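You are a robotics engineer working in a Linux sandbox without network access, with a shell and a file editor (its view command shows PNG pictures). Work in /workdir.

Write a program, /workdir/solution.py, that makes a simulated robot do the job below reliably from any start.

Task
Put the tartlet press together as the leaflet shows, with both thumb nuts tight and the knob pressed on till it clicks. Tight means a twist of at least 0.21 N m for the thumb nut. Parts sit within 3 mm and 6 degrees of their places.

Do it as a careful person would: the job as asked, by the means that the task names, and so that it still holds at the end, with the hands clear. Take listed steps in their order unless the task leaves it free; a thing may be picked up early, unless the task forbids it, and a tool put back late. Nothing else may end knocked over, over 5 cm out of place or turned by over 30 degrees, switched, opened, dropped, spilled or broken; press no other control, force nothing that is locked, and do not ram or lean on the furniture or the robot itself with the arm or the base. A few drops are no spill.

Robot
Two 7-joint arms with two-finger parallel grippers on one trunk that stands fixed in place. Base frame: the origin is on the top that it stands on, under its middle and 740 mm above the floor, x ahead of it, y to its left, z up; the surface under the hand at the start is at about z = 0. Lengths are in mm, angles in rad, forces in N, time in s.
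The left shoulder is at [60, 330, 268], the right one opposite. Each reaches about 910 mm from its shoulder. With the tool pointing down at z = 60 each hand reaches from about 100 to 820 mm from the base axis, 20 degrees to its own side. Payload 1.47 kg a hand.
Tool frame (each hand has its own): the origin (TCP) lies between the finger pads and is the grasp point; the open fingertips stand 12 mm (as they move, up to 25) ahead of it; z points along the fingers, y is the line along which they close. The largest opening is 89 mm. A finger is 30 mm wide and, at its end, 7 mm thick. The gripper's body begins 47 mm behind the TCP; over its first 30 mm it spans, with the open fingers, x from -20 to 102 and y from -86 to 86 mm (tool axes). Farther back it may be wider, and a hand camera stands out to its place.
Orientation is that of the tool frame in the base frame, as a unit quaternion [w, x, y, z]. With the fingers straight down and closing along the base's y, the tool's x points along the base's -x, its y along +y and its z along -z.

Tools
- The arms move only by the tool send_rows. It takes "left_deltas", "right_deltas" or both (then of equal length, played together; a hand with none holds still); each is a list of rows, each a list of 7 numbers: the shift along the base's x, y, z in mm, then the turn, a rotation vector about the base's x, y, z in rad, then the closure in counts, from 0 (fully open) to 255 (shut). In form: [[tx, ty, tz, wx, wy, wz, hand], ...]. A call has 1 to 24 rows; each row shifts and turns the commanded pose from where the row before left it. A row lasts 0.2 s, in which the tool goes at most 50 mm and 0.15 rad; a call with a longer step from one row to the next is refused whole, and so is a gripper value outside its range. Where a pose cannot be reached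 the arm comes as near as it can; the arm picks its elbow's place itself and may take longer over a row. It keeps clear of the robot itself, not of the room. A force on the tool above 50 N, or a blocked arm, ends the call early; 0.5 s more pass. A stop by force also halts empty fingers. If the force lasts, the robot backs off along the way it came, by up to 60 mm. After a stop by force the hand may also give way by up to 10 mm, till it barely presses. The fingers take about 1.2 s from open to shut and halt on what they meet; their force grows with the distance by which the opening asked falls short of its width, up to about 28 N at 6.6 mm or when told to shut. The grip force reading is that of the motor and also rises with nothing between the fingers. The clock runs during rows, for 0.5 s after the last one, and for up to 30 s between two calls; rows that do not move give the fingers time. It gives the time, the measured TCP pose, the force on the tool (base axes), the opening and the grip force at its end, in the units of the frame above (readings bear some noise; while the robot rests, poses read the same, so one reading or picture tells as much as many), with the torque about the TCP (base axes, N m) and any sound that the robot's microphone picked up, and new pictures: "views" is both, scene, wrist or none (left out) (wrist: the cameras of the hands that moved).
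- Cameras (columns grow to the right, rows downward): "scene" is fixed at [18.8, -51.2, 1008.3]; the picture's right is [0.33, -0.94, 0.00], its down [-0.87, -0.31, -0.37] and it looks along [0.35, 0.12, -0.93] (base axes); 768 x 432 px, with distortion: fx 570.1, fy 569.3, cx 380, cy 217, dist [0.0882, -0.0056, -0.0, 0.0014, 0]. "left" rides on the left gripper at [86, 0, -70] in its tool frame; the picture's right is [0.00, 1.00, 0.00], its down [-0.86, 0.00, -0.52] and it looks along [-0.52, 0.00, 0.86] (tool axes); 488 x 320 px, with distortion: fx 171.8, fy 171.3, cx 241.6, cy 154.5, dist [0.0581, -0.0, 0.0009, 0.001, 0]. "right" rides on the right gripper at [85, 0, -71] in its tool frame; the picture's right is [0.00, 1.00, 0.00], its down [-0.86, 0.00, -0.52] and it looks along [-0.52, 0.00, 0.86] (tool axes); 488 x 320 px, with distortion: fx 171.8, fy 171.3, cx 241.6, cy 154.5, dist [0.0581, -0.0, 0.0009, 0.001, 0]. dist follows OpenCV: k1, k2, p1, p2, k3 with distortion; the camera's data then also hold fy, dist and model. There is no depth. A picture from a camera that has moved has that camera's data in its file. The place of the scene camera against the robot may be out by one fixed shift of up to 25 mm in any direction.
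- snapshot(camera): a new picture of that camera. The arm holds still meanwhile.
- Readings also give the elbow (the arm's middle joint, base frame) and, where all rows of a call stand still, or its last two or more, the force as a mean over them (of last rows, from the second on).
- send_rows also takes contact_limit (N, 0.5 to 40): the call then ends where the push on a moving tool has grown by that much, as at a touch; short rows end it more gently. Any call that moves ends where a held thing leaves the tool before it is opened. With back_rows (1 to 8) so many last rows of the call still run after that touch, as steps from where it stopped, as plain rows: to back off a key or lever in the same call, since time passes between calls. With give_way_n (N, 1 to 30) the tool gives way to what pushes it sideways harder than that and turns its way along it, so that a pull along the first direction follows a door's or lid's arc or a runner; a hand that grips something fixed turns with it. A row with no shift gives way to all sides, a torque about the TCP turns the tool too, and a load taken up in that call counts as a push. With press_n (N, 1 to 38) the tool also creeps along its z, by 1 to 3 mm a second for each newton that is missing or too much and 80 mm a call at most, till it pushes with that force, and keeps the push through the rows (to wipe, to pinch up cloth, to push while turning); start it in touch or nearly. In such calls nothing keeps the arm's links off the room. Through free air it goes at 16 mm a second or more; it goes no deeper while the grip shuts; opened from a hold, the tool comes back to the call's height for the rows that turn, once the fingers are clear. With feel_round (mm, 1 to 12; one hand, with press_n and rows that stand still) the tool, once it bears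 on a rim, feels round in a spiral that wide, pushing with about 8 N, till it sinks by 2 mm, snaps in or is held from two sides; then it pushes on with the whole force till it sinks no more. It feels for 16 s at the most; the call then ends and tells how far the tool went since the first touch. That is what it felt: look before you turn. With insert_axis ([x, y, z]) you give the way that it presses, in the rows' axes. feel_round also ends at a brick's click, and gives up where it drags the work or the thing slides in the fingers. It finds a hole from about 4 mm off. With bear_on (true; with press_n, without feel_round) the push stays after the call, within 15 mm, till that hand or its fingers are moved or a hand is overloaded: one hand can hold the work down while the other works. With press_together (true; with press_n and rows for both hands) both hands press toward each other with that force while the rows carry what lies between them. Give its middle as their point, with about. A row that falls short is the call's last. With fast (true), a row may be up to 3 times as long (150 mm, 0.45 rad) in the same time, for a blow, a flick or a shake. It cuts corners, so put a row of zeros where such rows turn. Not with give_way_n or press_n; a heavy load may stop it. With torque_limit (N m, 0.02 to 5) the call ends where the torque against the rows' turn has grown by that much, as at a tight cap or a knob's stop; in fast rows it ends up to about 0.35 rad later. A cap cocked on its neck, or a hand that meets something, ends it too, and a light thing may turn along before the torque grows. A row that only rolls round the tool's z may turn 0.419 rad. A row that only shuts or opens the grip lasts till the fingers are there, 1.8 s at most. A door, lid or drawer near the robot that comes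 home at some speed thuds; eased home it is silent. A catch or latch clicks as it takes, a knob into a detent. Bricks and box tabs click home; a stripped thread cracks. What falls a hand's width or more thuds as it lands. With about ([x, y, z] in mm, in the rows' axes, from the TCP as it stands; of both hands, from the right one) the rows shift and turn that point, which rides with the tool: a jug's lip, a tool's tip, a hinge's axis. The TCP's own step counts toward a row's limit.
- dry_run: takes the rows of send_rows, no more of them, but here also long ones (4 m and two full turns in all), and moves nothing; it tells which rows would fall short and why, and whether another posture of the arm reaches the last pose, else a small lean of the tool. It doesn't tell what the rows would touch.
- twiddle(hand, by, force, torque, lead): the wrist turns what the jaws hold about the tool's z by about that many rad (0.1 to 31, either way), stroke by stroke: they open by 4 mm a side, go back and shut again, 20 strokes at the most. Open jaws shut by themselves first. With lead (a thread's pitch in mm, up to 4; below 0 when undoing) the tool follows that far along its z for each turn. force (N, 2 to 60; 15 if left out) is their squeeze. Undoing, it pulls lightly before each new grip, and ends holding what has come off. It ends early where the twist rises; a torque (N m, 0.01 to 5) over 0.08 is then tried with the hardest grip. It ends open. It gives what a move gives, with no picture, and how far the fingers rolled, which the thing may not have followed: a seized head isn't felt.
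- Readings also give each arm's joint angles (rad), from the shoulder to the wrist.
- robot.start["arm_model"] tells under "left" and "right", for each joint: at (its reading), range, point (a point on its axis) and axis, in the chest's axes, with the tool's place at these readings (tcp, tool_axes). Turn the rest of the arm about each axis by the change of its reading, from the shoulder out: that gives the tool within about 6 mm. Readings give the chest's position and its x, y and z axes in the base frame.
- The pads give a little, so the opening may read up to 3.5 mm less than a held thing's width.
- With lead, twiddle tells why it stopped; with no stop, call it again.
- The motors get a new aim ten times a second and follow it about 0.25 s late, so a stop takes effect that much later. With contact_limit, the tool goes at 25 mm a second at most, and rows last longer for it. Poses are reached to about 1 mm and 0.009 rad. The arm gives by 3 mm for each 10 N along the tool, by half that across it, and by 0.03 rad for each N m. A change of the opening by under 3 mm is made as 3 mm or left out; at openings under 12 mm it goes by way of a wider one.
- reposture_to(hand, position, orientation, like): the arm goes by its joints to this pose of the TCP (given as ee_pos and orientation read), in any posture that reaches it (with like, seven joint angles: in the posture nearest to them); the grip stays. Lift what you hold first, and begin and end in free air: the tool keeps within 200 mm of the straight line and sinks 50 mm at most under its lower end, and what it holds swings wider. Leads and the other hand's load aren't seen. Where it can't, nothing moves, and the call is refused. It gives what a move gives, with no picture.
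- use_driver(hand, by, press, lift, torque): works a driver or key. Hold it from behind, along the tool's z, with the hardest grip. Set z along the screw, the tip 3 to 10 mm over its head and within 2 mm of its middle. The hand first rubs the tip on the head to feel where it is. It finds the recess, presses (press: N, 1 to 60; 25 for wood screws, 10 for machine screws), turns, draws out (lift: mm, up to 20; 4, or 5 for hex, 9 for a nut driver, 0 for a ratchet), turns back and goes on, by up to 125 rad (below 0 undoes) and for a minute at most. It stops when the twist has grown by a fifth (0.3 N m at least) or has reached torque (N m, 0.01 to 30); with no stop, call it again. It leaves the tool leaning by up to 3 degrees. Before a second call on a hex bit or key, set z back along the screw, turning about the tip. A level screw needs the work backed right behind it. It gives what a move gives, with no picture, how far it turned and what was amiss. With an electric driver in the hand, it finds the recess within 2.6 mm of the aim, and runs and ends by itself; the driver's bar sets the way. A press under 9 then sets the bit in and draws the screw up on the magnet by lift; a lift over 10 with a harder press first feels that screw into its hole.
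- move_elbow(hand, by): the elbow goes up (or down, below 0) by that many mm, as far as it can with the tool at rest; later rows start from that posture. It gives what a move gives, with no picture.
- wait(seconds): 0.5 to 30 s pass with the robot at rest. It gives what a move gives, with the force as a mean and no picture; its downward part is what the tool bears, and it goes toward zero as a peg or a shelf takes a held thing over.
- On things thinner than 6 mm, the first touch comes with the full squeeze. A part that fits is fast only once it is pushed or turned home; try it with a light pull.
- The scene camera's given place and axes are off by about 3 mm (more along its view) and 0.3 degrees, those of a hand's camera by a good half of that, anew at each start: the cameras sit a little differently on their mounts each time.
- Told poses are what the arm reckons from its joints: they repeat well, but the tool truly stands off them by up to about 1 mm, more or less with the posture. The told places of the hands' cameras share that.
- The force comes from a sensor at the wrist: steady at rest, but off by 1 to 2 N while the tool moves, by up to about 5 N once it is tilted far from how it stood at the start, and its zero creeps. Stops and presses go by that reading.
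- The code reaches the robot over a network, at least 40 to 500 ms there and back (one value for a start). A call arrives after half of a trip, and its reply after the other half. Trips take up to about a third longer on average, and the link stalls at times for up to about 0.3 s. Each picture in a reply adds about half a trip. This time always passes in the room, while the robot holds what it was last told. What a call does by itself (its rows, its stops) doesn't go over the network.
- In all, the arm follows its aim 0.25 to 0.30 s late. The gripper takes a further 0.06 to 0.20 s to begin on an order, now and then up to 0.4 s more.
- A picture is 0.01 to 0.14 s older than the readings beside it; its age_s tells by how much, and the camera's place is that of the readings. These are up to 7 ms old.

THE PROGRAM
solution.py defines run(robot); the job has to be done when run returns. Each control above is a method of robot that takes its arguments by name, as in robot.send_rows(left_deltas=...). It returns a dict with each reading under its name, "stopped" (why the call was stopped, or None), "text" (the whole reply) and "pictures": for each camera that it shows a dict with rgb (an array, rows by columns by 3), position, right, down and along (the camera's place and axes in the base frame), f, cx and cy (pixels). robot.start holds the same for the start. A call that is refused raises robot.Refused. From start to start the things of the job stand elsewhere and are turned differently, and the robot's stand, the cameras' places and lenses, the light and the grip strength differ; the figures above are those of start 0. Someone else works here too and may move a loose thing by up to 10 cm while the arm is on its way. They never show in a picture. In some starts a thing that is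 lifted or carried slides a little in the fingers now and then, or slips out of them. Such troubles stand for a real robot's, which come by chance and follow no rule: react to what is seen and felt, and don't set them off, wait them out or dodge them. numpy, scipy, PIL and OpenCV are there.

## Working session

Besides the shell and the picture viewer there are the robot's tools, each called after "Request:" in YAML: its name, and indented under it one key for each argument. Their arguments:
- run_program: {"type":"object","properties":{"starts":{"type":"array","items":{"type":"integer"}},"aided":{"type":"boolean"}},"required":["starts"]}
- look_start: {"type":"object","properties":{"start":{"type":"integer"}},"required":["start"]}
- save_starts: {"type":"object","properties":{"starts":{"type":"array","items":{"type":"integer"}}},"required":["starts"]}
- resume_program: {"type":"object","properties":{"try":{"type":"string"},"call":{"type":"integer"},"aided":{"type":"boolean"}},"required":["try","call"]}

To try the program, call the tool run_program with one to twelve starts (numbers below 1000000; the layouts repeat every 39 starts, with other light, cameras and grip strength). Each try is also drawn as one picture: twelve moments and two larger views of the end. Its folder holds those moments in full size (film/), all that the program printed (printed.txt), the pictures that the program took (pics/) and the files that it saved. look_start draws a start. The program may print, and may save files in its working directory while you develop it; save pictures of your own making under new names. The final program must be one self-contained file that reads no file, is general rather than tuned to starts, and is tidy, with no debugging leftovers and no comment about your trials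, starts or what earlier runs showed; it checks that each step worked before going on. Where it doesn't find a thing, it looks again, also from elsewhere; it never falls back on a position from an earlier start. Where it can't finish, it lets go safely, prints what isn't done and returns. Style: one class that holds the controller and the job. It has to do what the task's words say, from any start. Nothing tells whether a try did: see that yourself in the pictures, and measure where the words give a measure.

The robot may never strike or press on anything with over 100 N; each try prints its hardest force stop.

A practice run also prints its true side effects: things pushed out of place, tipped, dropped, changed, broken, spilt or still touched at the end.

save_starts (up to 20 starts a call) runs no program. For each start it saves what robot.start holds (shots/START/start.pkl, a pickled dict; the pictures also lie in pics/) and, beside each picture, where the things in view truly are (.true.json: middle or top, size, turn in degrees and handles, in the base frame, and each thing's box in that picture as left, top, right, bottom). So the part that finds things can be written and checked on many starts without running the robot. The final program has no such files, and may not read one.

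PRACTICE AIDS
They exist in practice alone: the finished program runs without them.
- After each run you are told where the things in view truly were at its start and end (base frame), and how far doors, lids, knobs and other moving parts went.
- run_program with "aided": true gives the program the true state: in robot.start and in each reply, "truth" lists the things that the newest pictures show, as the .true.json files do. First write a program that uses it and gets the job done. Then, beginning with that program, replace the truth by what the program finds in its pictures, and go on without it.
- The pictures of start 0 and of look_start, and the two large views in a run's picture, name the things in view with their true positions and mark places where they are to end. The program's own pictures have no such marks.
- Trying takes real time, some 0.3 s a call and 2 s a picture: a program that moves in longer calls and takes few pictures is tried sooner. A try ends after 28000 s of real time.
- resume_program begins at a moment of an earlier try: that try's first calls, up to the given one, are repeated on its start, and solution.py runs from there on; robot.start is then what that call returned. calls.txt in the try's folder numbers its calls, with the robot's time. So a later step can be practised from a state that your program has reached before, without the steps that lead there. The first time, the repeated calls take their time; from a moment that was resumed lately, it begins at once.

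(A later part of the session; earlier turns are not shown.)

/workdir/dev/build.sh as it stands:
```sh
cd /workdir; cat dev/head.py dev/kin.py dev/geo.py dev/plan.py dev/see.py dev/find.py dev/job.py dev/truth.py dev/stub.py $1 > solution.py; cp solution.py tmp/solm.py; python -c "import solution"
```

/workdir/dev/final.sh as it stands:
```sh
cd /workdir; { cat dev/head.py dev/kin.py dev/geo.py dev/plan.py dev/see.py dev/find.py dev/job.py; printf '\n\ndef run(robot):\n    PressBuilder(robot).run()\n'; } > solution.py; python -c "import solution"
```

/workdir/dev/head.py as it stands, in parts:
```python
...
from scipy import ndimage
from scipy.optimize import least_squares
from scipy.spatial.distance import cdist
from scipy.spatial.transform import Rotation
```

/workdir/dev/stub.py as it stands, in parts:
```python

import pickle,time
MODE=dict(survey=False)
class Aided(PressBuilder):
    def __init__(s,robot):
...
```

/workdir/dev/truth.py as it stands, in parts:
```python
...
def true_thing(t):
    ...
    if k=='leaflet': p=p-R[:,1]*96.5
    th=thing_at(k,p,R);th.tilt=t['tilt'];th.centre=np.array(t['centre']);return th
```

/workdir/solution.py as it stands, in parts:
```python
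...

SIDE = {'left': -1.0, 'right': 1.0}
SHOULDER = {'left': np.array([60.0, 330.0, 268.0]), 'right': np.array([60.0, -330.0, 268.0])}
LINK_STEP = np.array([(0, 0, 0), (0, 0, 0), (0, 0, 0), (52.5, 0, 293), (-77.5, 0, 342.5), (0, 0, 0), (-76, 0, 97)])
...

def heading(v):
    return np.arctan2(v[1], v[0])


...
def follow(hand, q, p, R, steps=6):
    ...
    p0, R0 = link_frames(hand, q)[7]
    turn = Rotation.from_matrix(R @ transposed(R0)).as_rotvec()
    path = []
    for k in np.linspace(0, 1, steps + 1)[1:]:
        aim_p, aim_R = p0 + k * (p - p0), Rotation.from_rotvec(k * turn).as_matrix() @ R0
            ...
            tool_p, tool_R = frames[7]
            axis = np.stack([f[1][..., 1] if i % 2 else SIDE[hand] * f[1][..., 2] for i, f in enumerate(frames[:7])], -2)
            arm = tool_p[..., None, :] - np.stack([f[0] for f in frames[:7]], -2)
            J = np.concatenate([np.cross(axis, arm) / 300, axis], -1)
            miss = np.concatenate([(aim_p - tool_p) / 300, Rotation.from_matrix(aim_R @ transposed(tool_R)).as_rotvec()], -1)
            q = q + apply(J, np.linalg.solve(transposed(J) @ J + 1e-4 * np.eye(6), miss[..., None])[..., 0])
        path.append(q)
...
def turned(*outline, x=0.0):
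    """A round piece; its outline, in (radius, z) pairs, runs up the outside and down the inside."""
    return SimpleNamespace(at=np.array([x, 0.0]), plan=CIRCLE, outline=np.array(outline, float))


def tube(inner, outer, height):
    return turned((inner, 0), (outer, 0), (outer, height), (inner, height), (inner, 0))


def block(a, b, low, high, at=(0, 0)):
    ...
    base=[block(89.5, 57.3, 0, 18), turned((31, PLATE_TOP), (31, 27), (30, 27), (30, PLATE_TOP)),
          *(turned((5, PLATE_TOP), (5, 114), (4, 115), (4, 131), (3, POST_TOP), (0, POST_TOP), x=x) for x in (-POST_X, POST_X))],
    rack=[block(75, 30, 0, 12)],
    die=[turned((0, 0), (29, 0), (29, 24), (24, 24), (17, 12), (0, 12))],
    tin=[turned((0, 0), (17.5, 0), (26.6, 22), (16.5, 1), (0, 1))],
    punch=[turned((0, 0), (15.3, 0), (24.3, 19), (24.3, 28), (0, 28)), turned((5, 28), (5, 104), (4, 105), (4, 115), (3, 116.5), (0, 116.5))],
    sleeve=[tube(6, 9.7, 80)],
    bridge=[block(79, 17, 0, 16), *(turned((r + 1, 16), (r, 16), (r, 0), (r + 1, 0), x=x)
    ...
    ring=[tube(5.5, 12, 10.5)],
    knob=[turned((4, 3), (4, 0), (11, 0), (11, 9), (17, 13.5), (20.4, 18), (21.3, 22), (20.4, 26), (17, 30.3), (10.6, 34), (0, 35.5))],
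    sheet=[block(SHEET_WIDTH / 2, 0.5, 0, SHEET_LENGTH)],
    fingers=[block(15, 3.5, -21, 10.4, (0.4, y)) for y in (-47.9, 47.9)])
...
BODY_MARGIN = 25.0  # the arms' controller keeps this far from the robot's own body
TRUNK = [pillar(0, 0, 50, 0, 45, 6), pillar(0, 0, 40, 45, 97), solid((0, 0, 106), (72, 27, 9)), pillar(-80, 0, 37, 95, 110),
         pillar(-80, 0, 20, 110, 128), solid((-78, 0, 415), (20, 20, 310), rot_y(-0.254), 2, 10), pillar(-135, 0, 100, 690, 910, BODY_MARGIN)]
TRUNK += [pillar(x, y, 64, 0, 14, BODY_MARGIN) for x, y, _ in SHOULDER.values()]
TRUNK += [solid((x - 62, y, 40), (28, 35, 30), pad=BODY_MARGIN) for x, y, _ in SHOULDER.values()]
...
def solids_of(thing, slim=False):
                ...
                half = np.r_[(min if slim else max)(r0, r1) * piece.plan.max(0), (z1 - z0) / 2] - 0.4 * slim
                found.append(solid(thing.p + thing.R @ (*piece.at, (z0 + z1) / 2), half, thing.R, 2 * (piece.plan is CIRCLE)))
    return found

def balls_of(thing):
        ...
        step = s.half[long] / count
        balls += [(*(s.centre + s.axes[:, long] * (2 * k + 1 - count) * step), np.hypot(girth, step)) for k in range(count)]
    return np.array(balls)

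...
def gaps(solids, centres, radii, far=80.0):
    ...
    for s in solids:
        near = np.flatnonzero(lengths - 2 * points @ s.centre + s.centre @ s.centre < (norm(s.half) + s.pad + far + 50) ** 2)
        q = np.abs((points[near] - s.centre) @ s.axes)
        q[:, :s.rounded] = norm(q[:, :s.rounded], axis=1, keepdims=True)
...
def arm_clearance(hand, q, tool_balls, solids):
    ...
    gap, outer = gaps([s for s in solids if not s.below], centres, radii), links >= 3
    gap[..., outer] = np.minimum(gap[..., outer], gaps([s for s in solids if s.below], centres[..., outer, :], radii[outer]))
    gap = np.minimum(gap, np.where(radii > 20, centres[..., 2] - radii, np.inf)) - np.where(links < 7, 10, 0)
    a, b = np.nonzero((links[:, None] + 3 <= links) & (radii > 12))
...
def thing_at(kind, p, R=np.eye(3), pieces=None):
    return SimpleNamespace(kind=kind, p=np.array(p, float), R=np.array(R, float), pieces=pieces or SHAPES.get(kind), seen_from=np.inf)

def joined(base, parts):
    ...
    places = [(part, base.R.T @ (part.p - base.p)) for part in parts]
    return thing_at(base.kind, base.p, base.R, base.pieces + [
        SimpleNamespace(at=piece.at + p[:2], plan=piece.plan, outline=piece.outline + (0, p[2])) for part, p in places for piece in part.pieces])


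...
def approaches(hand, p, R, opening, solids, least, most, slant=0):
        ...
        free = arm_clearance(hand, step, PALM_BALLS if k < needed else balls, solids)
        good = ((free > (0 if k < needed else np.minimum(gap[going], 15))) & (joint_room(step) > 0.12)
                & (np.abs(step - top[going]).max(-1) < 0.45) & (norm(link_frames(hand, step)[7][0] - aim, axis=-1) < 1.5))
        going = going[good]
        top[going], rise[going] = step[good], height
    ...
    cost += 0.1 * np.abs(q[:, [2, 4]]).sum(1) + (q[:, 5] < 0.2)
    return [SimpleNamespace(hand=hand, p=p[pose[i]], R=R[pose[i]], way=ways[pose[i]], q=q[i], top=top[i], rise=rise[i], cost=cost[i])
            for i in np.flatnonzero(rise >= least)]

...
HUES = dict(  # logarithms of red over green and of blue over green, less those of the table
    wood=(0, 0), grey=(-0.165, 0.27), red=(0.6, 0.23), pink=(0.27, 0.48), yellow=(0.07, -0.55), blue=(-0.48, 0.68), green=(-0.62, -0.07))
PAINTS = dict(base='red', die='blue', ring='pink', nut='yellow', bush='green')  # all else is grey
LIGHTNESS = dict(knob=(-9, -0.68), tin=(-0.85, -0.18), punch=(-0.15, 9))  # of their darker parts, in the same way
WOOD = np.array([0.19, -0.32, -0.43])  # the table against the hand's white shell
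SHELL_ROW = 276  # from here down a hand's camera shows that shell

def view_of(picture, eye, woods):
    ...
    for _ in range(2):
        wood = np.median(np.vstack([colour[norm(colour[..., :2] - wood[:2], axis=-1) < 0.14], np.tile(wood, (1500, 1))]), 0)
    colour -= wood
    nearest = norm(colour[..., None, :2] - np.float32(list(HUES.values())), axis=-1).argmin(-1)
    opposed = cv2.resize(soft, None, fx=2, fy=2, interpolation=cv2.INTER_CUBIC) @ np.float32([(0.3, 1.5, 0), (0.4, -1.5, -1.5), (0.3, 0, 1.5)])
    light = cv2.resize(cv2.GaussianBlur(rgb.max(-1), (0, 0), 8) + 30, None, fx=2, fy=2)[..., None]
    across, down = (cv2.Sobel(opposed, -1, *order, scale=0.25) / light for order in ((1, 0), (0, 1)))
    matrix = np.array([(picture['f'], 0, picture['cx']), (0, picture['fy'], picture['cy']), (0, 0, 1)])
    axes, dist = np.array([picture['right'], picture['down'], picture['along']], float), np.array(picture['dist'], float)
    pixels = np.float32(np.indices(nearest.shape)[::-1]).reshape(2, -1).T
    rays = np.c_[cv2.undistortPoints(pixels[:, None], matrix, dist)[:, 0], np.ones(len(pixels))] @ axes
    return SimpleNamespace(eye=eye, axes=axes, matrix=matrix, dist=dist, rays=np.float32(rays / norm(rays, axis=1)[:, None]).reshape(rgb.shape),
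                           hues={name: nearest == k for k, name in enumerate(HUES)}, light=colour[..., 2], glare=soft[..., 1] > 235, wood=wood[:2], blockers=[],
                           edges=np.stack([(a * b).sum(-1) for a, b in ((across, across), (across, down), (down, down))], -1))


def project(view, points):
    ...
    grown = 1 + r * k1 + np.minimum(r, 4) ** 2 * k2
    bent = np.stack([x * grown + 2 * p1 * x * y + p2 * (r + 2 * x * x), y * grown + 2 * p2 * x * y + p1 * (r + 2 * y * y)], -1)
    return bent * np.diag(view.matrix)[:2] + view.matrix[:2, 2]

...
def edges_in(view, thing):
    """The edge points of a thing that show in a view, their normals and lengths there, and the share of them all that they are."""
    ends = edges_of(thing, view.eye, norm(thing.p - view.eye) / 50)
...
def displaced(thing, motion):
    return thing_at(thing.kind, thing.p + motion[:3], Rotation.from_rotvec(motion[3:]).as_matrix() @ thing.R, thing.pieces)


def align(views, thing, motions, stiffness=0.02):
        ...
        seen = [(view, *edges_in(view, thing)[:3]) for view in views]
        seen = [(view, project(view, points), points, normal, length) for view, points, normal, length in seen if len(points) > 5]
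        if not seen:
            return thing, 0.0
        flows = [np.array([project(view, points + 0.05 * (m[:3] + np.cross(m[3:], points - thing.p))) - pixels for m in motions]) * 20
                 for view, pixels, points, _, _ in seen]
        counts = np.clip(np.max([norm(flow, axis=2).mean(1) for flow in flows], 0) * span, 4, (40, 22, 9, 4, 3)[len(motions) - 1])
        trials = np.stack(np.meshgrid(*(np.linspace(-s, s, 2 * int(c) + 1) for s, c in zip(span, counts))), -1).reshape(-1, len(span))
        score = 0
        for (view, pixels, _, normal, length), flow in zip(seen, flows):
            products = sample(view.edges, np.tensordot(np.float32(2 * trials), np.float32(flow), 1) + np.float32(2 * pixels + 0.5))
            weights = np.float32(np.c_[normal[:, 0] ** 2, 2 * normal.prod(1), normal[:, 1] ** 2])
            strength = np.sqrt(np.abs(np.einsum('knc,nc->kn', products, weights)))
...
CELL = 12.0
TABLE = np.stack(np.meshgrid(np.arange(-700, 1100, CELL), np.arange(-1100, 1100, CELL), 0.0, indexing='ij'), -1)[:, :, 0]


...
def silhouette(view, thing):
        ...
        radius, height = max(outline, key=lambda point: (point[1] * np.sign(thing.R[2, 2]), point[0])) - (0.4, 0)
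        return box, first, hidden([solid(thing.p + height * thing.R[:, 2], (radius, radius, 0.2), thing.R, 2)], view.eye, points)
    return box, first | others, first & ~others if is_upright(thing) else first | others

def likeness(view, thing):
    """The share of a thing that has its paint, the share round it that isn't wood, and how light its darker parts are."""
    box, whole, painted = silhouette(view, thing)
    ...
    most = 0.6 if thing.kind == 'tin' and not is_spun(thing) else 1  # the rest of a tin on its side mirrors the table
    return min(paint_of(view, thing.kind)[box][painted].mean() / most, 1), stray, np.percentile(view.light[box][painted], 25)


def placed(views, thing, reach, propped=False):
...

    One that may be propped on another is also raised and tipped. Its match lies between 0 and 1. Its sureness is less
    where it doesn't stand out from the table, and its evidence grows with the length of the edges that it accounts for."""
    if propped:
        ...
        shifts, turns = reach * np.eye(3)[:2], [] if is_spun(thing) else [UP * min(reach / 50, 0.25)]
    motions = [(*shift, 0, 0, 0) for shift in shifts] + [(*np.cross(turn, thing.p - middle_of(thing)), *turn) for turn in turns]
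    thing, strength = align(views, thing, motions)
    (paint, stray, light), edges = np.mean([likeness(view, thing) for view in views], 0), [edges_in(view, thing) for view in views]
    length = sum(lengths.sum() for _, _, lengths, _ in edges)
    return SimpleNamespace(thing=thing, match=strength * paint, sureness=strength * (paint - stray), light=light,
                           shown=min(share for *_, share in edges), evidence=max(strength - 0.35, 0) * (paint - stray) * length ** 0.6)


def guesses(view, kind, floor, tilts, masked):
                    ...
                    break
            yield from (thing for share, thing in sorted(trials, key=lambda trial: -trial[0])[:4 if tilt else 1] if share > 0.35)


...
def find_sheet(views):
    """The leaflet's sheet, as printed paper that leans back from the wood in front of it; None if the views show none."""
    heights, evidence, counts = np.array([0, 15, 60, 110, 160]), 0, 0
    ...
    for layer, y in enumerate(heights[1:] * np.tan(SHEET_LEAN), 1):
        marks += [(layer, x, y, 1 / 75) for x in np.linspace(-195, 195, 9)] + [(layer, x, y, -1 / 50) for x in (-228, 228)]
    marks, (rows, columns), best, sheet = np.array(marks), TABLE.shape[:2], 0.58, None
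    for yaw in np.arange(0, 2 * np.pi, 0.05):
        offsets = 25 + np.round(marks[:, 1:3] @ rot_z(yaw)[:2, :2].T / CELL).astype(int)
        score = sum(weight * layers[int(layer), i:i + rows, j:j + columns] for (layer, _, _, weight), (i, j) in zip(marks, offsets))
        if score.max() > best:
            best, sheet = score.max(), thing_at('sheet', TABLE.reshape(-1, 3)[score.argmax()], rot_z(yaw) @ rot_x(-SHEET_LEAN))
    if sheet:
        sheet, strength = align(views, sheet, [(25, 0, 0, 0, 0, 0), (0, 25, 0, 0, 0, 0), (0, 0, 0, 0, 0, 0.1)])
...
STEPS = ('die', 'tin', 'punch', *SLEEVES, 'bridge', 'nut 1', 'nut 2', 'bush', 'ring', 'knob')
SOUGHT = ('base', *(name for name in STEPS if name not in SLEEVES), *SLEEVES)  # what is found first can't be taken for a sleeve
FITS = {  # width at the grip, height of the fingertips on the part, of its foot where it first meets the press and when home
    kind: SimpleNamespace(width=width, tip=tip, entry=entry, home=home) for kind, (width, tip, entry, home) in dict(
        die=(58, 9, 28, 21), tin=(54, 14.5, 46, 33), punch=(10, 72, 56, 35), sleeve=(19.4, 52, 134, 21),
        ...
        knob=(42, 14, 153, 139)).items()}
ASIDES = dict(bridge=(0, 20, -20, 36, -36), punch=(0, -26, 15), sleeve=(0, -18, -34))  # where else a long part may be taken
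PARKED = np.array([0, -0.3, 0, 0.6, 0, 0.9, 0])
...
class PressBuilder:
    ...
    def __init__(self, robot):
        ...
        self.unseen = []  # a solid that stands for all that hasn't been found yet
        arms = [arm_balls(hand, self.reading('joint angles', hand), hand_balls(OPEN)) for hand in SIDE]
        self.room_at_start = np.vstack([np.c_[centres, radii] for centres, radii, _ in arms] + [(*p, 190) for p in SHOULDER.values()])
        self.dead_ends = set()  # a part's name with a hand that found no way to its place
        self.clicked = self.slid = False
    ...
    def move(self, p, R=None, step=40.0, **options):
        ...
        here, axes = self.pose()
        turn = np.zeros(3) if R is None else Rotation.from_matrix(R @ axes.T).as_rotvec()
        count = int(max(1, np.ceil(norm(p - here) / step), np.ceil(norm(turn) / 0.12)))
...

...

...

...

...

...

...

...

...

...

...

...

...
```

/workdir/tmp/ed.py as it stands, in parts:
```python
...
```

```bash
cd /workdir; sh dev/build.sh; cp solution.py tmp/oldm.py; cp -r dev tmp/dev_before_tidy; python - <<'E'
import sys;sys.path.insert(0,'tmp')
from ed import *
h='dev/head.py'
sub(h,'from scipy.optimize import least_squares\n','');sub(h,'from scipy.spatial.distance import cdist\n','')
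sub(st,'import pickle,time\n','import pickle,time\nfrom scipy.spatial.distance import cdist\n')
sub(k,'''            axis = np.stack([f[1][..., 1] if i % 2 else SIDE[hand] * f[1][..., 2] for i, f in enumerate(frames[:7])], -2)
            arm = tool_p[..., None, :] - np.stack([f[0] for f in frames[:7]], -2)
''','''            origins, links = zip(*frames[:7])
            axis = np.stack([link[..., 1] if i % 2 else SIDE[hand] * link[..., 2] for i, link in enumerate(links)], -2)
            arm = tool_p[..., None, :] - np.stack(origins, -2)
''')
sub(k,'''            miss = np.concatenate([(aim_p - tool_p) / 300, Rotation.from_matrix(aim_R @ transposed(tool_R)).as_rotvec()], -1)
''','''            miss = np.concatenate([(aim_p - tool_p) / 300, turn_between(tool_R, aim_R)], -1)
''')
sub(k,'''    turn = Rotation.from_matrix(R @ transposed(R0)).as_rotvec()
    path = []
''','''    turn, path = turn_between(R0, R), []
''')
sub(k,'''def heading(v):''','''def turn_between(start, end):
    """The rotation vector that takes one set of axes to another."""
    return Rotation.from_matrix(end @ transposed(start)).as_rotvec()


def heading(v):''')
sub(j,'''Rotation.from_matrix(R @ axes.T).as_rotvec()''','''turn_between(axes, R)''')
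sub(k,'''SIDE = {'left': -1.0, 'right': 1.0}
''','''
# Kinematics

SIDE = {'left': -1.0, 'right': 1.0}
''') if False else None
sub(g,'''          *(turned((5, PLATE_TOP), (5, 114), (4, 115), (4, 131), (3, POST_TOP), (0, POST_TOP), x=x) for x in (-POST_X, POST_X))],''',
'''          *(turned((5, PLATE_TOP), (5, 114), (4, 115), (4, 131), (3, POST_TOP), (0, POST_TOP), x=x)
            for x in (-POST_X, POST_X))],''')
sub(g,'''(24.3, 28), (0, 28)), turned((5, 28),''','''(24.3, 28), (0, 28)),
           turned((5, 28),''')
sub(g,'''(20.4, 18), (21.3, 22), (20.4, 26), (17, 30.3), (10.6, 34), (0, 35.5))],''','''(20.4, 18), (21.3, 22), (20.4, 26), (17, 30.3),
                 (10.6, 34), (0, 35.5))],''')
sub(g,'''solid((0, 0, 106), (72, 27, 9)), pillar(-80, 0, 37, 95, 110),
         pillar(-80, 0, 20, 110, 128), solid((-78, 0, 415), (20, 20, 310), rot_y(-0.254), 2, 10), pillar(-135, 0, 100, 690, 910, BODY_MARGIN)]''',
'''solid((0, 0, 106), (72, 27, 9)),
         pillar(-80, 0, 37, 95, 110), pillar(-80, 0, 20, 110, 128),
         solid((-78, 0, 415), (20, 20, 310), rot_y(-0.254), 2, 10), pillar(-135, 0, 100, 690, 910, BODY_MARGIN)]''')
sub(g,'''                found.append(solid(thing.p + thing.R @ (*piece.at, (z0 + z1) / 2), half, thing.R, 2 * (piece.plan is CIRCLE)))
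''','''                centre = thing.p + thing.R @ (*piece.at, (z0 + z1) / 2)
                found.append(solid(centre, half, thing.R, 2 * (piece.plan is CIRCLE)))
''')
sub(g,'''        balls += [(*(s.centre + s.axes[:, long] * (2 * k + 1 - count) * step), np.hypot(girth, step)) for k in range(count)]
''','''        balls += [(*(s.centre + s.axes[:, long] * k * step), np.hypot(girth, step)) for k in range(1 - count, count, 2)]
''')
sub(g,'''        near = np.flatnonzero(lengths - 2 * points @ s.centre + s.centre @ s.centre < (norm(s.half) + s.pad + far + 50) ** 2)
''','''        reach = norm(s.half) + s.pad + far + 50
        near = np.flatnonzero(lengths - 2 * points @ s.centre + s.centre @ s.centre < reach ** 2)
''')
sub(g,'''    gap[..., outer] = np.minimum(gap[..., outer], gaps([s for s in solids if s.below], centres[..., outer, :], radii[outer]))
''','''    below = gaps([s for s in solids if s.below], centres[..., outer, :], radii[outer])
    gap[..., outer] = np.minimum(gap[..., outer], below)
''')
sub(g,'''pieces=pieces or SHAPES.get(kind), seen_from=np.inf)''','''pieces=pieces or SHAPES[kind],
                           seen_from=np.inf)''')
sub('dev/truth.py','''th=thing_at(k,p,R);''','''th=thing_at(k,p,R,SHAPES.get(k,[0]));''')
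sub(g,'''    return thing_at(base.kind, base.p, base.R, base.pieces + [
        SimpleNamespace(at=piece.at + p[:2], plan=piece.plan, outline=piece.outline + (0, p[2])) for part, p in places for piece in part.pieces])
''','''    pieces = [SimpleNamespace(at=piece.at + p[:2], plan=piece.plan, outline=piece.outline + (0, p[2]))
              for part, p in places for piece in part.pieces]
    return thing_at(base.kind, base.p, base.R, base.pieces + pieces)
''')
sub(pl,'''        good = ((free > (0 if k < needed else np.minimum(gap[going], 15))) & (joint_room(step) > 0.12)
                & (np.abs(step - top[going]).max(-1) < 0.45) & (norm(link_frames(hand, step)[7][0] - aim, axis=-1) < 1.5))
''','''        smooth = (np.abs(step - top[going]).max(-1) < 0.45) & (norm(link_frames(hand, step)[7][0] - aim, axis=-1) < 1.5)
        good = smooth & (free > (0 if k < needed else np.minimum(gap[going], 15))) & (joint_room(step) > 0.12)
''')
sub(pl,'''    return [SimpleNamespace(hand=hand, p=p[pose[i]], R=R[pose[i]], way=ways[pose[i]], q=q[i], top=top[i], rise=rise[i], cost=cost[i])
            for i in np.flatnonzero(rise >= least)]''','''    return [SimpleNamespace(hand=hand, p=p[k], R=R[k], way=ways[k], q=q[i], top=top[i], rise=rise[i], cost=cost[i])
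            for i, k in enumerate(pose) if rise[i] >= least]''')
sub(se,'''yellow=(0.07, -0.55), blue=(-0.48, 0.68), green''','''yellow=(0.07, -0.55), blue=(-0.48, 0.68),
    green''')
sub(se,'''        wood = np.median(np.vstack([colour[norm(colour[..., :2] - wood[:2], axis=-1) < 0.14], np.tile(wood, (1500, 1))]), 0)
''','''        alike = colour[norm(colour[..., :2] - wood[:2], axis=-1) < 0.14]
        wood = np.median(np.vstack([alike, np.tile(wood, (1500, 1))]), 0)
''')
sub(se,'''    opposed = cv2.resize(soft, None, fx=2, fy=2, interpolation=cv2.INTER_CUBIC) @ np.float32([(0.3, 1.5, 0), (0.4, -1.5, -1.5), (0.3, 0, 1.5)])
''','''    opposed = cv2.resize(soft, None, fx=2, fy=2, interpolation=cv2.INTER_CUBIC) @ OPPONENTS
''')
sub(se,'''SHELL_ROW = 276''','''OPPONENTS = np.float32([(0.3, 1.5, 0), (0.4, -1.5, -1.5), (0.3, 0, 1.5)])  # lightness and two contrasts of colour
SHELL_ROW = 276''')
sub(se,'''    axes, dist = np.array([picture['right'], picture['down'], picture['along']], float), np.array(picture['dist'], float)
''','''    axes = np.array([picture['right'], picture['down'], picture['along']], float)
    dist = np.array(picture['dist'], float)
''')
sub(se,'''    return SimpleNamespace(eye=eye, axes=axes, matrix=matrix, dist=dist, rays=np.float32(rays / norm(rays, axis=1)[:, None]).reshape(rgb.shape),
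                           hues={name: nearest == k for k, name in enumerate(HUES)}, light=colour[..., 2], glare=soft[..., 1] > 235, wood=wood[:2], blockers=[],
                           edges=np.stack([(a * b).sum(-1) for a, b in ((across, across), (across, down), (down, down))], -1))
''','''    return SimpleNamespace(
        eye=eye, axes=axes, matrix=matrix, dist=dist, blockers=[],
        rays=np.float32(rays / norm(rays, axis=1)[:, None]).reshape(rgb.shape),
        hues={name: nearest == k for k, name in enumerate(HUES)},
        light=colour[..., 2], glare=soft[..., 1] > 235, wood=wood[:2],
        edges=np.stack([(a * b).sum(-1) for a, b in ((across, across), (across, down), (down, down))], -1))
''')
sub(se,'''p2 * (r + 2 * x * x), y * grown''','''p2 * (r + 2 * x * x),
                     y * grown''')
sub(se,'''"""The edge points of a thing that show in a view, their normals and lengths there, and the share of them all that they are."""''',
'''"""The edge points of a thing that show in a view, their normals and lengths there, and their share of all."""''')
sub(se,'''    return thing_at(thing.kind, thing.p + motion[:3], Rotation.from_rotvec(motion[3:]).as_matrix() @ thing.R, thing.pieces)
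''','''    turn = Rotation.from_rotvec(motion[3:]).as_matrix()
    return thing_at(thing.kind, thing.p + motion[:3], turn @ thing.R, thing.pieces)


def flow_of(view, points, middle, motions):
    """How far the pixels of points go with each of the motions, whose turns are about a middle."""
    moved = [points + 0.05 * (motion[:3] + np.cross(motion[3:], points - middle)) for motion in motions]
    return (project(view, np.array(moved)) - project(view, points)) / 0.05
''')
sub(se,'''        seen = [(view, project(view, points), points, normal, length) for view, points, normal, length in seen if len(points) > 5]
''','''        seen = [(view, project(view, points), flow_of(view, points, thing.p, motions), normal, length)
                for view, points, normal, length in seen if len(points) > 5]
''')
sub(se,'''        flows = [np.array([project(view, points + 0.05 * (m[:3] + np.cross(m[3:], points - thing.p))) - pixels for m in motions]) * 20
                 for view, pixels, points, _, _ in seen]
        counts = np.clip(np.max([norm(flow, axis=2).mean(1) for flow in flows], 0) * span, 4, (40, 22, 9, 4, 3)[len(motions) - 1])
        trials = np.stack(np.meshgrid(*(np.linspace(-s, s, 2 * int(c) + 1) for s, c in zip(span, counts))), -1).reshape(-1, len(span))
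        score = 0
        for (view, pixels, _, normal, length), flow in zip(seen, flows):
            products = sample(view.edges, np.tensordot(np.float32(2 * trials), np.float32(flow), 1) + np.float32(2 * pixels + 0.5))
''','''        sweep = np.max([norm(flow, axis=2).mean(1) for _, _, flow, _, _ in seen], 0)
        counts = np.clip(sweep * span, 4, (40, 22, 9, 4, 3)[len(motions) - 1])
        grid = np.meshgrid(*(np.linspace(-s, s, 2 * int(c) + 1) for s, c in zip(span, counts)))
        trials, score = np.stack(grid, -1).reshape(-1, len(span)), 0
        for view, pixels, flow, normal, length in seen:
            shifts = np.tensordot(np.float32(2 * trials), np.float32(flow), 1)
            products = sample(view.edges, shifts + np.float32(2 * pixels + 0.5))
''')
sub(f,'''TABLE = np.stack(np.meshgrid(np.arange(-700, 1100, CELL), np.arange(-1100, 1100, CELL), 0.0, indexing='ij'), -1)[:, :, 0]
''','''TABLE = np.moveaxis(np.mgrid[-700:1100:CELL, -1100:1100:CELL, 0:1], 0, -1)[:, :, 0]  # a grid over all that may be table
''')
sub(f,'''        return box, first, hidden([solid(thing.p + height * thing.R[:, 2], (radius, radius, 0.2), thing.R, 2)], view.eye, points)
''','''        top = solid(thing.p + height * thing.R[:, 2], (radius, radius, 0.2), thing.R, 2)
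        return box, first, hidden([top], view.eye, points)
''')
sub(f,'''"""The share of a thing that has its paint, the share round it that isn't wood, and how light its darker parts are."""''',
'''"""The share of a thing that has its paint, the share round it that isn't wood, and how light its shades are."""''')
sub(f,'''    return min(paint_of(view, thing.kind)[box][painted].mean() / most, 1), stray, np.percentile(view.light[box][painted], 25)
''','''    share = paint_of(view, thing.kind)[box][painted].mean() / most
    return min(share, 1), stray, np.percentile(view.light[box][painted], 25)
''')
sub(f,'''    One that may be propped on another is also raised and tipped. Its match lies between 0 and 1. Its sureness is less
    where it doesn't stand out from the table, and its evidence grows with the length of the edges that it accounts for."""''',
'''    One that may be propped on another is also raised and tipped. Its match lies between 0 and 1. Its sureness is less
    where it doesn't stand out from the table, and its evidence grows with the length of the edges that it explains."""''')
sub(f,'''    motions = [(*shift, 0, 0, 0) for shift in shifts] + [(*np.cross(turn, thing.p - middle_of(thing)), *turn) for turn in turns]
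''','''    motions = [(*shift, 0, 0, 0) for shift in shifts]
    motions += [(*np.cross(turn, thing.p - middle_of(thing)), *turn) for turn in turns]
''')
sub(f,'''    (paint, stray, light), edges = np.mean([likeness(view, thing) for view in views], 0), [edges_in(view, thing) for view in views]
''','''    paint, stray, light = np.mean([likeness(view, thing) for view in views], 0)
    edges = [edges_in(view, thing) for view in views]
''')
sub(f,'''shown=min(share for *_, share in edges), evidence''','''shown=min(share for *_, share in edges),
                           evidence''')
sub(f,'''            yield from (thing for share, thing in sorted(trials, key=lambda trial: -trial[0])[:4 if tilt else 1] if share > 0.35)
''','''            trials.sort(key=lambda trial: -trial[0])
            yield from (thing for share, thing in trials[:4 if tilt else 1] if share > 0.35)
''')
sub(f,'''"""The leaflet's sheet, as printed paper that leans back from the wood in front of it; None if the views show none."""''',
'''"""The leaflet's sheet, as printed paper that leans back from the wood in front of it, if the views show it."""''')
sub(f,'''        marks += [(layer, x, y, 1 / 75) for x in np.linspace(-195, 195, 9)] + [(layer, x, y, -1 / 50) for x in (-228, 228)]
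''','''        marks += [(layer, x, y, 1 / 75) for x in np.linspace(-195, 195, 9)]
        marks += [(layer, x, y, -1 / 50) for x in (-228, 228)]
''')
sub(f,'''        score = sum(weight * layers[int(layer), i:i + rows, j:j + columns] for (layer, _, _, weight), (i, j) in zip(marks, offsets))
''','''        score = sum(weight * layers[int(layer), i:i + rows, j:j + columns]
                    for (layer, _, _, weight), (i, j) in zip(marks, offsets))
''')
sub(f,'''            best, sheet = score.max(), thing_at('sheet', TABLE.reshape(-1, 3)[score.argmax()], rot_z(yaw) @ rot_x(-SHEET_LEAN))
''','''            best = score.max()
            sheet = thing_at('sheet', TABLE.reshape(-1, 3)[score.argmax()], rot_z(yaw) @ rot_x(-SHEET_LEAN))
''')
sub(j,'''*SLEEVES)  # what is found first can't be taken for a sleeve
FITS = {  # width at the grip, height of the fingertips on the part, of its foot where it first meets the press and when home
''','''*SLEEVES)  # the least distinct last
FITS = {  # width at the grip, height of the fingertips on the part, of its foot as it meets the press and when home
''')
sub(j,'''# where else a long part may be taken''','''# where to take a long part''')
sub(j,'''        arms = [arm_balls(hand, self.reading('joint angles', hand), hand_balls(OPEN)) for hand in SIDE]
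        self.room_at_start = np.vstack([np.c_[centres, radii] for centres, radii, _ in arms] + [(*p, 190) for p in SHOULDER.values()])
''','''        self.room_at_start = np.vstack([self.both_arms(), *((*p, 190) for p in SHOULDER.values())])
''')
sub(j,'''        arms = [arm_balls(arm, self.reading('joint angles', arm), hand_balls(self.reading('gripper_width', arm))) for arm in SIDE]
        view.robot = TRUNK + [solid(c, (r, r, r), rounded=3) for centres, radii, _ in arms for c, r in zip(centres, radii)
                              if norm(c - view.eye) > r + 22]
''','''        view.robot = TRUNK + [solid(c, (r, r, r), rounded=3) for *c, r in self.both_arms() if norm(view.eye - c) > r + 22]
''')
sub(j,'''    def tool_balls(self, hand):''','''    def both_arms(self):
        """The centres and radii of the balls of both arms as they stand."""
        arms = [arm_balls(hand, self.reading('joint angles', hand), hand_balls(self.reading('gripper_width', hand)))
                for hand in SIDE]
        return np.vstack([np.c_[centres, radii] for centres, radii, _ in arms])

    def tool_balls(self, hand):''')
sub(j,'''        return joined(thing, [self.on_press(name, base=thing) for name in self.fitted]) if thing.kind == 'base' else thing
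''','''        if thing.kind != 'base':
            return thing
        return joined(thing, [self.on_press(name, base=thing) for name in self.fitted])
''')
sub(j,'''        solids = [s for thing in things for s in solids_of(thing)] + [plate_of(thing) for thing in things if thing.kind == 'base']
''','''        solids = [s for thing in things for s in solids_of(thing)]
        solids += [plate_of(thing) for thing in things if thing.kind == 'base']
''')
sub(j,'''        return ([slab_beyond(edge(axes) + 140, axes, 300, below=True) for axes in sides]
                + [slab_beyond(max(edge(axes), (self.room_at_start @ (*axes[:, 0], 1)).max() - 10), axes, 1600) for axes in walls])
''','''        def known_room(axes):
            return max(edge(axes), (self.room_at_start @ (*axes[:, 0], 1)).max() - 10)

        return ([slab_beyond(edge(axes) + 140, axes, 300, below=True) for axes in sides]
                + [slab_beyond(known_room(axes), axes, 1600) for axes in walls])
''')
sub(j,'''        return spots[np.argsort(norm(spots - MIDDLE, axis=1) + self.random.uniform(0, 40 + 40 * self.troubles, len(spots)))]
''','''        variety = self.random.uniform(0, 40 + 40 * self.troubles, len(spots))
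        return spots[np.argsort(norm(spots - MIDDLE, axis=1) + variety)]
''')
sub(j,'''        return route(hand, self.reading('joint angles', hand), goal, self.tool_balls(hand), self.obstacles(hand), self.random, **limits)
''','''        start = self.reading('joint angles', hand)
        return route(hand, start, goal, self.tool_balls(hand), self.obstacles(hand), self.random, **limits)
''')
sub(j,'''            stops = [stop for a, b in zip([q] + path, path)
                     for stop in np.linspace(a, b, int((np.abs(b - a) * (1, 1, 1, 1, 1, 1, 0.35)).max() / piece) + 2)[1:]]
''','''            stops = []
            for a, b in zip([q] + path, path):
                widest = (np.abs(b - a) * (1, 1, 1, 1, 1, 1, 0.35)).max()
                stops += list(np.linspace(a, b, int(widest / piece) + 2)[1:])
''')
sub(j,'''        cost += [3 * sum(norm(plan.p - old.p) < 8 and norm(plan.R - old.R) < 0.7 for old in self.tried) for plan in plans]
''','''        for old in self.tried:
            cost += [3 * (norm(plan.p - old.p) < 8 and norm(plan.R - old.R) < 0.7) for plan in plans]
''')
sub(j,'''        return sorted(filter(None, choices), key=lambda plans: min(plan.cost for plan in plans) + 1.2 * (plans[0].hand != self.hand))
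''','''        return sorted(filter(None, choices),
                      key=lambda plans: min(plan.cost for plan in plans) + 1.2 * (plans[0].hand != self.hand))
''')
sub(j,'''"""Views that are each aimed at a patch of the table which those before haven't shown well, the nearest first."""''',
'''"""Views, each aimed at a patch of the table which those before haven't shown well, the nearest first."""''')
sub(j,'''            solids = TRUNK + self.scenery()
            wanted = need * (ndimage.distance_transform_edt(~self.bare) * CELL < 60) * (gaps(solids, TABLE + 10 * UP, 10) > 0)
            worth = np.sqrt(np.abs(wanted * ndimage.uniform_filter(wanted, 3))) / (150 + norm(TABLE - place * (1, 1, 0), axis=-1))
            aim = TABLE.reshape(-1, 3)[worth.argmax()]
''','''            on_table = ndimage.distance_transform_edt(~self.bare) * CELL < 60
            wanted = need * on_table * (gaps(TRUNK + self.scenery(), TABLE + 10 * UP, 10) > 0)
            worth = np.sqrt(np.abs(wanted * ndimage.uniform_filter(wanted, 3)))
            aim = TABLE.reshape(-1, 3)[np.argmax(worth / (150 + norm(TABLE - place * (1, 1, 0), axis=-1)))]
''')
sub(j,'''        kind, view.blockers, solids = kind_of(name), view.robot + self.scenery(name), view.robot + self.scenery(name, 'rack')
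        if floor == PLATE_TOP:
            masked = covered(view, [s for s in solids if s.centre[2] > floor + 4]) | ~covered(view, [plate_of(self.things['base'])])
''','''        kind, solids = kind_of(name), view.robot + self.scenery(name, 'rack')
        view.blockers = view.robot + self.scenery(name)
        if floor == PLATE_TOP:
            masked = covered(view, [s for s in solids if s.centre[2] > floor + 4])
            masked |= ~covered(view, [plate_of(self.things['base'])])
''')
sub(j,'''"""Looks for a thing where it was and then for one standing elsewhere; gives False if it is gone from the view."""''',
'''"""Looks for a thing where it was, then for one standing elsewhere; gives False if it is seen to be gone."""''')
sub(j,'''        pair = [self.things[name] for name in SLEEVES if name in self.things and abs(self.things[name].p[2] - RACK_TOP) < 1]
''','''        pair = [sleeve for sleeve in map(self.things.get, SLEEVES) if sleeve and abs(sleeve.p[2] - RACK_TOP) < 1]
''')
sub(j,'''"""Views in which to seek a lost thing, each with the floors that it may lie on: the table first, then the press."""''',
'''"""Views in which to seek a lost thing, with the floors that it may lie on: first the table, then the press."""''')
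sub(j,'''        for view in self.look_round(self.things[name].p, 280 if self.held or name == 'base' else 170, range(200, 60, -12), 0.65):
''','''        height = 280 if self.held or name == 'base' else 170
        for view in self.look_round(self.things[name].p, height, range(200, 60, -12), 0.65):
''')
sub(j,'''        return find.shown > 0.6 and find.sureness > (0.55 if name == 'punch' else 0.3)  # the empty tin is a little like its head
''','''        least = 0.55 if name == 'punch' else 0.3  # the empty tin is a little like the punch's head
        return find.shown > 0.6 and find.sureness > least
''')
sub(j,'''        solids, plans = self.obstacles(hand, name, other_parked=True), []
''','''        opening, solids, plans = opening_for(part.kind), self.obstacles(hand, name, other_parked=True), []
''')
sub(j,'''p + aside * along + up * UP, R, opening_for(part.kind), solids''','''p + aside * along + up * UP, R, opening, solids''')
sub(j,'''        if clearances(*(a[None] for a in grasp()), opening_for(planned.kind), self.scenery(name), plan.rise * plan.way) < -1.5:
''','''        if clearances(*(a[None] for a in grasp()), opening, self.scenery(name), plan.rise * plan.way) < -1.5:
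''')
sub(j,'''        planned, fit = self.things[name], FITS[kind_of(name)]
''','''        planned, fit, opening = self.things[name], FITS[kind_of(name)], opening_for(kind_of(name))
''')
sub(j,'''self.grip(opening_for(planned.kind))''','''self.grip(opening)''',0)
sub(j,'''        axes, solids = pointing_down(*(a.ravel() for a in np.meshgrid(YAWS, leans))), self.obstacles(self.hand, other_parked=True)
        hands = [hand for hand in SIDE if self.fit_plans(hand, name, plain_hold(kind)) and (name, hand) not in self.dead_ends]
''','''        axes = pointing_down(*(a.ravel() for a in np.meshgrid(YAWS, leans)))
        solids = self.obstacles(self.hand, other_parked=True)
        hands = [hand for hand in SIDE
                 if self.fit_plans(hand, name, plain_hold(kind)) and (name, hand) not in self.dead_ends]
''')
sub(j,'''"""Brings the held part to its place on the press and lets it go; sets it down if it can't be fitted as it is held."""''',
'''"""Brings the held part to its place on the press and lets it go; sets it down if it needs a new grasp."""''')
sub(j,'''        self.move(self.pose()[0] - (self.in_hand().p[2] - max(min(fit.entry, POST_TOP) - 9, end - 6)) * UP, step=2.5, contact_limit=4)
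''','''        led_in = max(min(fit.entry, POST_TOP) - 9, end - 6)
        self.move(self.pose()[0] + (led_in - self.in_hand().p[2]) * UP, step=2.5, contact_limit=4)
''')
sub(j,'''"""Slides the press a little, by the die in its seat, if a post is too near a column for a hand to work there."""''',
'''"""Slides the press a little, by the die in its seat, if a post is too near a column for a hand to get in."""''')
sub(j,'''        away = min(((self.on_press(post).p - shoulder) * (1, 1, 0) for post in SLEEVES for shoulder in SHOULDER.values()), key=norm)
''','''        posts = [self.on_press(sleeve).p for sleeve in SLEEVES]
        away = min(((post - shoulder) * (1, 1, 0) for post, shoulder in product(posts, SHOULDER.values())), key=norm)
''')
sub(j,'''        self.things[name], self.facing = thing_at(kind, part.p * (1, 1, 0), rot_z(heading(part.R[:, 0]))), part.R[:, 2]
''','''        self.things[name] = thing_at(kind, part.p * (1, 1, 0), rot_z(heading(part.R[:, 0])))
        self.facing = part.R[:, 2]
''')
s=open(k).read();open(k,'w').write('\n\n# Kinematics\n\n'+s.lstrip('\n'))
s=open(h).read();open(h,'w').write(s.rstrip('\n')+'\n')
E
sh dev/final.sh; awk 'length>120' solution.py; sed -n 1,20p solution.py; sh dev/build.sh; cat dev/mock.py | head -70
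```

```text
        view.robot = TRUNK + [solid(c, (r, r, r), rounded=3) for *c, r in self.both_arms() if norm(view.eye - c) > r + 22]
"""Puts the tartlet press together, with the hand cameras for eyes and the wrist force for touch."""
from itertools import chain, product
from types import SimpleNamespace

import cv2
import numpy as np
from numpy.linalg import norm
from scipy import ndimage
from scipy.spatial.transform import Rotation


# Kinematics

SIDE = {'left': -1.0, 'right': 1.0}
SHOULDER = {'left': np.array([60.0, 330.0, 268.0]), 'right': np.array([60.0, -330.0, 268.0])}
LINK_STEP = np.array([(0, 0, 0), (0, 0, 0), (0, 0, 0), (52.5, 0, 293), (-77.5, 0, 342.5), (0, 0, 0), (-76, 0, 97)])
TOOL_LENGTH = 149.8
JOINT_LOW = np.array([-3.054, -2.024, -3.054, 0.4, -3.054, -1.658, -3.054])  # the elbow is straight at 0.4
JOINT_HIGH = np.array([3.054, 2.059, 3.054, 3.159, 3.054, 3.106, 3.054])
TAME_LOW = np.array([-2.9, -1.0, -2.9, 0.55, -2.9, -1.45, -2.9])  # detours keep the elbow high and the wrist unfolded
import sys,pickle,time,importlib,os
sys.path[:0]=['/workdir','/workdir/tmp']
S=importlib.import_module(os.environ.get('MOD','solution'));globals().update({k:v for k,v in vars(S).items() if not k.startswith('__')})
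INV={v:k for k,v in NAMES.items()}
class Mock:
    class Refused(Exception): pass
    def __init__(s,n):
        st=pickle.load(open(f'/workdir/shots/{n}/start.pkl','rb'));s.T=pickle.load(open('/workdir/tmp/allt.pkl','rb'))[n]
        s.th=[t for t in map(true_thing,s.T) if t];s.q={h:np.array(st[h+'_joint angles']) for h in SIDE};s.w={h:88.8 for h in SIDE};s.clock=0;s.held=None;s.turn=0;s.calls=0
        s.start=s.reply();s.start['pictures']={}
    def truth(s):
        H={'die':24,'tin':22,'punch':117,'sleeve':80,'bridge':16,'nut':14,'bush':24,'ring':10.5,'knob':35}
        return [t for t in s.T if t['name']=='leaflet']+[dict(name=INV[t.kind],centre=list(t.p+t.R[:,2]*H.get(t.kind,0)/2),yaw=np.degrees(np.arctan2(t.R[1,0],t.R[0,0])),tilt=round(np.degrees(np.arccos(min(1,t.R[2,2])))),foot_top_z=[t.p[2],0]) for t in s.th if t.kind!='leaflet']
    def reply(s,stopped=None):
        r=dict(stopped=stopped,clock=s.clock,truth=s.truth());s.calls+=1
        for h in SIDE:
            p,R=link_frames(h,s.q[h])[7];r.update({h+'_ee_pos':p,h+'_orientation':np.roll(Rotation.from_matrix(R).as_quat(),1),h+'_joint angles':s.q[h],h+'_gripper_width':s.w[h],h+'_contact_force':[0,0,0],h+'_torque':[0,0,0]})
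        return r
    def carry(s,h):
        if s.held and s.held[0]==h:
            p,R=link_frames(h,s.q[h])[7];_,t,a,B=s.held;t.p=p+R@a;t.R=R@B
    heard=None
    def snapshot(s,camera): return dict(pictures={camera:None},truth=s.truth())
    def dry_run(s,**k): return dict(text='ok')
    def reposture_to(s,hand,position,orientation,like):
        s.q[hand]=np.array(like);s.clock+=3;s.carry(hand);return s.reply()
    def send_rows(s,left_deltas=None,right_deltas=None,contact_limit=None,torque_limit=None,**k):
        h='left' if left_deltas else 'right';p,R=link_frames(h,s.q[h])[7];s.clock+=.7
        for row in left_deltas or right_deltas:
            assert norm(row[:3])<=50 and norm(row[3:6])<=(.419 if norm(row[:3])<1e-9 else .15),row
            w=88.8-.35*row[6]
            if s.held and s.held[0]==h:
                if w>s.w[h]+1: s.held=None;s.w[h]=w
            else:
                s.w[h]=w
                for t in s.th:
                    if t.kind in FITS and w<FITS[t.kind].width and norm((t.p-p)[:2])<22 and t.p[2]<p[2]<t.p[2]+FITS[t.kind].tip+45:
                        s.held=(h,t,R.T@(t.p-p),R.T@t.R);s.w[h]=FITS[t.kind].width
            b=[u for u in s.th if u.kind=='base'][0]
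            if s.held and s.held[1].kind=='die' and s.held[1].p[2]<23 and norm((s.held[1].p-b.p)[:2])<5: b.p=b.p+np.r_[row[:2],0]
            p=p+row[:3];R=Rotation.from_rotvec(row[3:6]).as_matrix()@R;s.clock+=.2
            if torque_limit:
                s.turn-=row[5];p=p+UP*row[5]*14/48
                if s.turn>48: return s.reply('asked')
            elif contact_limit: s.turn=0
            stop=None
            if k.get('press_n') and not torque_limit: p=p-UP*4
            if (contact_limit or k.get('press_n') and not torque_limit) and s.held:
                t=s.held[1];f=p+R@s.held[2];b=[u for u in s.th if u.kind=='base'][0]
                z=({'nut':132}.get(t.kind,FITS[t.kind].home) if norm((f-b.p)[:2])<70 else 0)
                if f[2]<z: p=p+UP*(z-f[2]);stop='asked' if contact_limit else None
            s.q[h]=follow(h,s.q[h],p,R,2)[-1];s.carry(h)
            if joint_room(s.q[h])<0: raise SystemError(f'joint limit {s.q[h].round(2)}')
            if stop: return s.reply(stop)
        return dict(s.reply(),heard='snap' if k.get('press_n',0)>20 else None)
for n in map(int,sys.argv[1:]):
    m=Mock(n);b=Aided(m);b.save=lambda:0;b.screw_down=lambda *a:PressBuilder.screw_down(b,*a);t0=time.time();print('==== layout',n)
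    if not os.environ.get('V'): b.note=lambda *a:print('  ',*a[:7],*a[9:]) if a[0] in('NO WAY','REFUSED','SLID','not seen') or (a[0]=='plan' and(a[6] not in(0,.4) or a[12]>5)) else None
    b.survey()
    for name in STEPS:
        if name in b.things:
            try: b.do_step(name)
            except (RuntimeError,SystemError) as e: print('FAILED',e);break
        else: b.fitted.append(name)
    print('   clock',round(m.clock),'calls',m.calls,'cpu',round(time.time()-t0),flush=True)
```

```bash
cd /workdir; python - <<'E'
import sys;sys.path.insert(0,'tmp')
from ed import *
sub(j,'''        view.robot = TRUNK + [solid(c, (r, r, r), rounded=3) for *c, r in self.both_arms() if norm(view.eye - c) > r + 22]
''','''        view.robot = TRUNK + [solid(centre, (r, r, r), rounded=3) for *centre, r in self.both_arms()
                              if norm(view.eye - centre) > r + 22]
''')
E
sh dev/build.sh; cat > tmp/reg.py <<'E'
import os;os.environ['OMP_NUM_THREADS']='1'
import sys,pickle,importlib,numpy as np;from types import SimpleNamespace
M=importlib.import_module(sys.argv[1]);L=pickle.load(open('/workdir/runs/019_start128/log.pkl','rb'));out=[]
fresh=lambda t:t and M.thing_at(t.kind,t.p,t.R)
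for i in (2,4,6,9,12,20,30,45):
    e=L[i];b=M.PressBuilder(SimpleNamespace(start=L[0]['st']));b.readings=e['st'];b.hand=e['hand'];b.step=e['step'];b.held=fresh(e['held']);b.fitted=list(e['fitted'])
    b.things={k:fresh(t) for k,t in e['things'].items()};b.sheet=fresh(e['sheet']);v=b.look(e['cam'],e['pic']);b.take_in(v)
    out+=[b.room_at_start.sum(),b.bare.sum(),*[t.p.sum() for t in b.things.values()],len(b.obstacles('left'))]
    if i>11:
        P=b.fit_plans('left','ring',M.plain_hold('ring'));out+=[len(P),sum(p.cost for p in P),b.free_spots(70)[:3].sum(),M.balls_of(b.things['base']).sum()]
print(np.round(out,3).tolist())
E
cd tmp; python reg.py oldm > r1.txt & python reg.py solm > r2.txt; wait; cmp r1.txt r2.txt && echo same; cut -c1-200 r1.txt
```

```text
r1.txt r2.txt differ: byte 7, line 1
[109185.79, 2611.0, 699.41, 949.654, 444.073, 882.337, 974.909, 916.623, 90.0, 109185.79, 0.0, 699.851, 950.148, 882.844, 974.851, 916.848, 446.025, 90.0, 109185.79, 2298.0, 703.738, 950.148, 886.745,
```

```bash
cd /workdir/tmp; python - <<'E'
import numpy as np
a,b=(np.array(eval(open(f).read())) for f in('r1.txt','r2.txt'));print(len(a),len(b));d=np.abs(a-b);print([(i,a[i],b[i]) for i in np.flatnonzero(d>0)])
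E
```

```text
116 116
[(np.int64(0), np.float64(109185.79), np.float64(109184.388)), (np.int64(9), np.float64(109185.79), np.float64(109184.388)), (np.int64(18), np.float64(109185.79), np.float64(109184.388)), (np.int64(30), np.float64(109185.79), np.float64(109184.388)), (np.int64(44), np.float64(109185.79), np.float64(109184.388)), (np.int64(62), np.float64(109185.79), np.float64(109184.388)), (np.int64(81), np.float64(109185.79), np.float64(109184.388)), (np.int64(100), np.float64(109185.79), np.float64(109184.388))]
```

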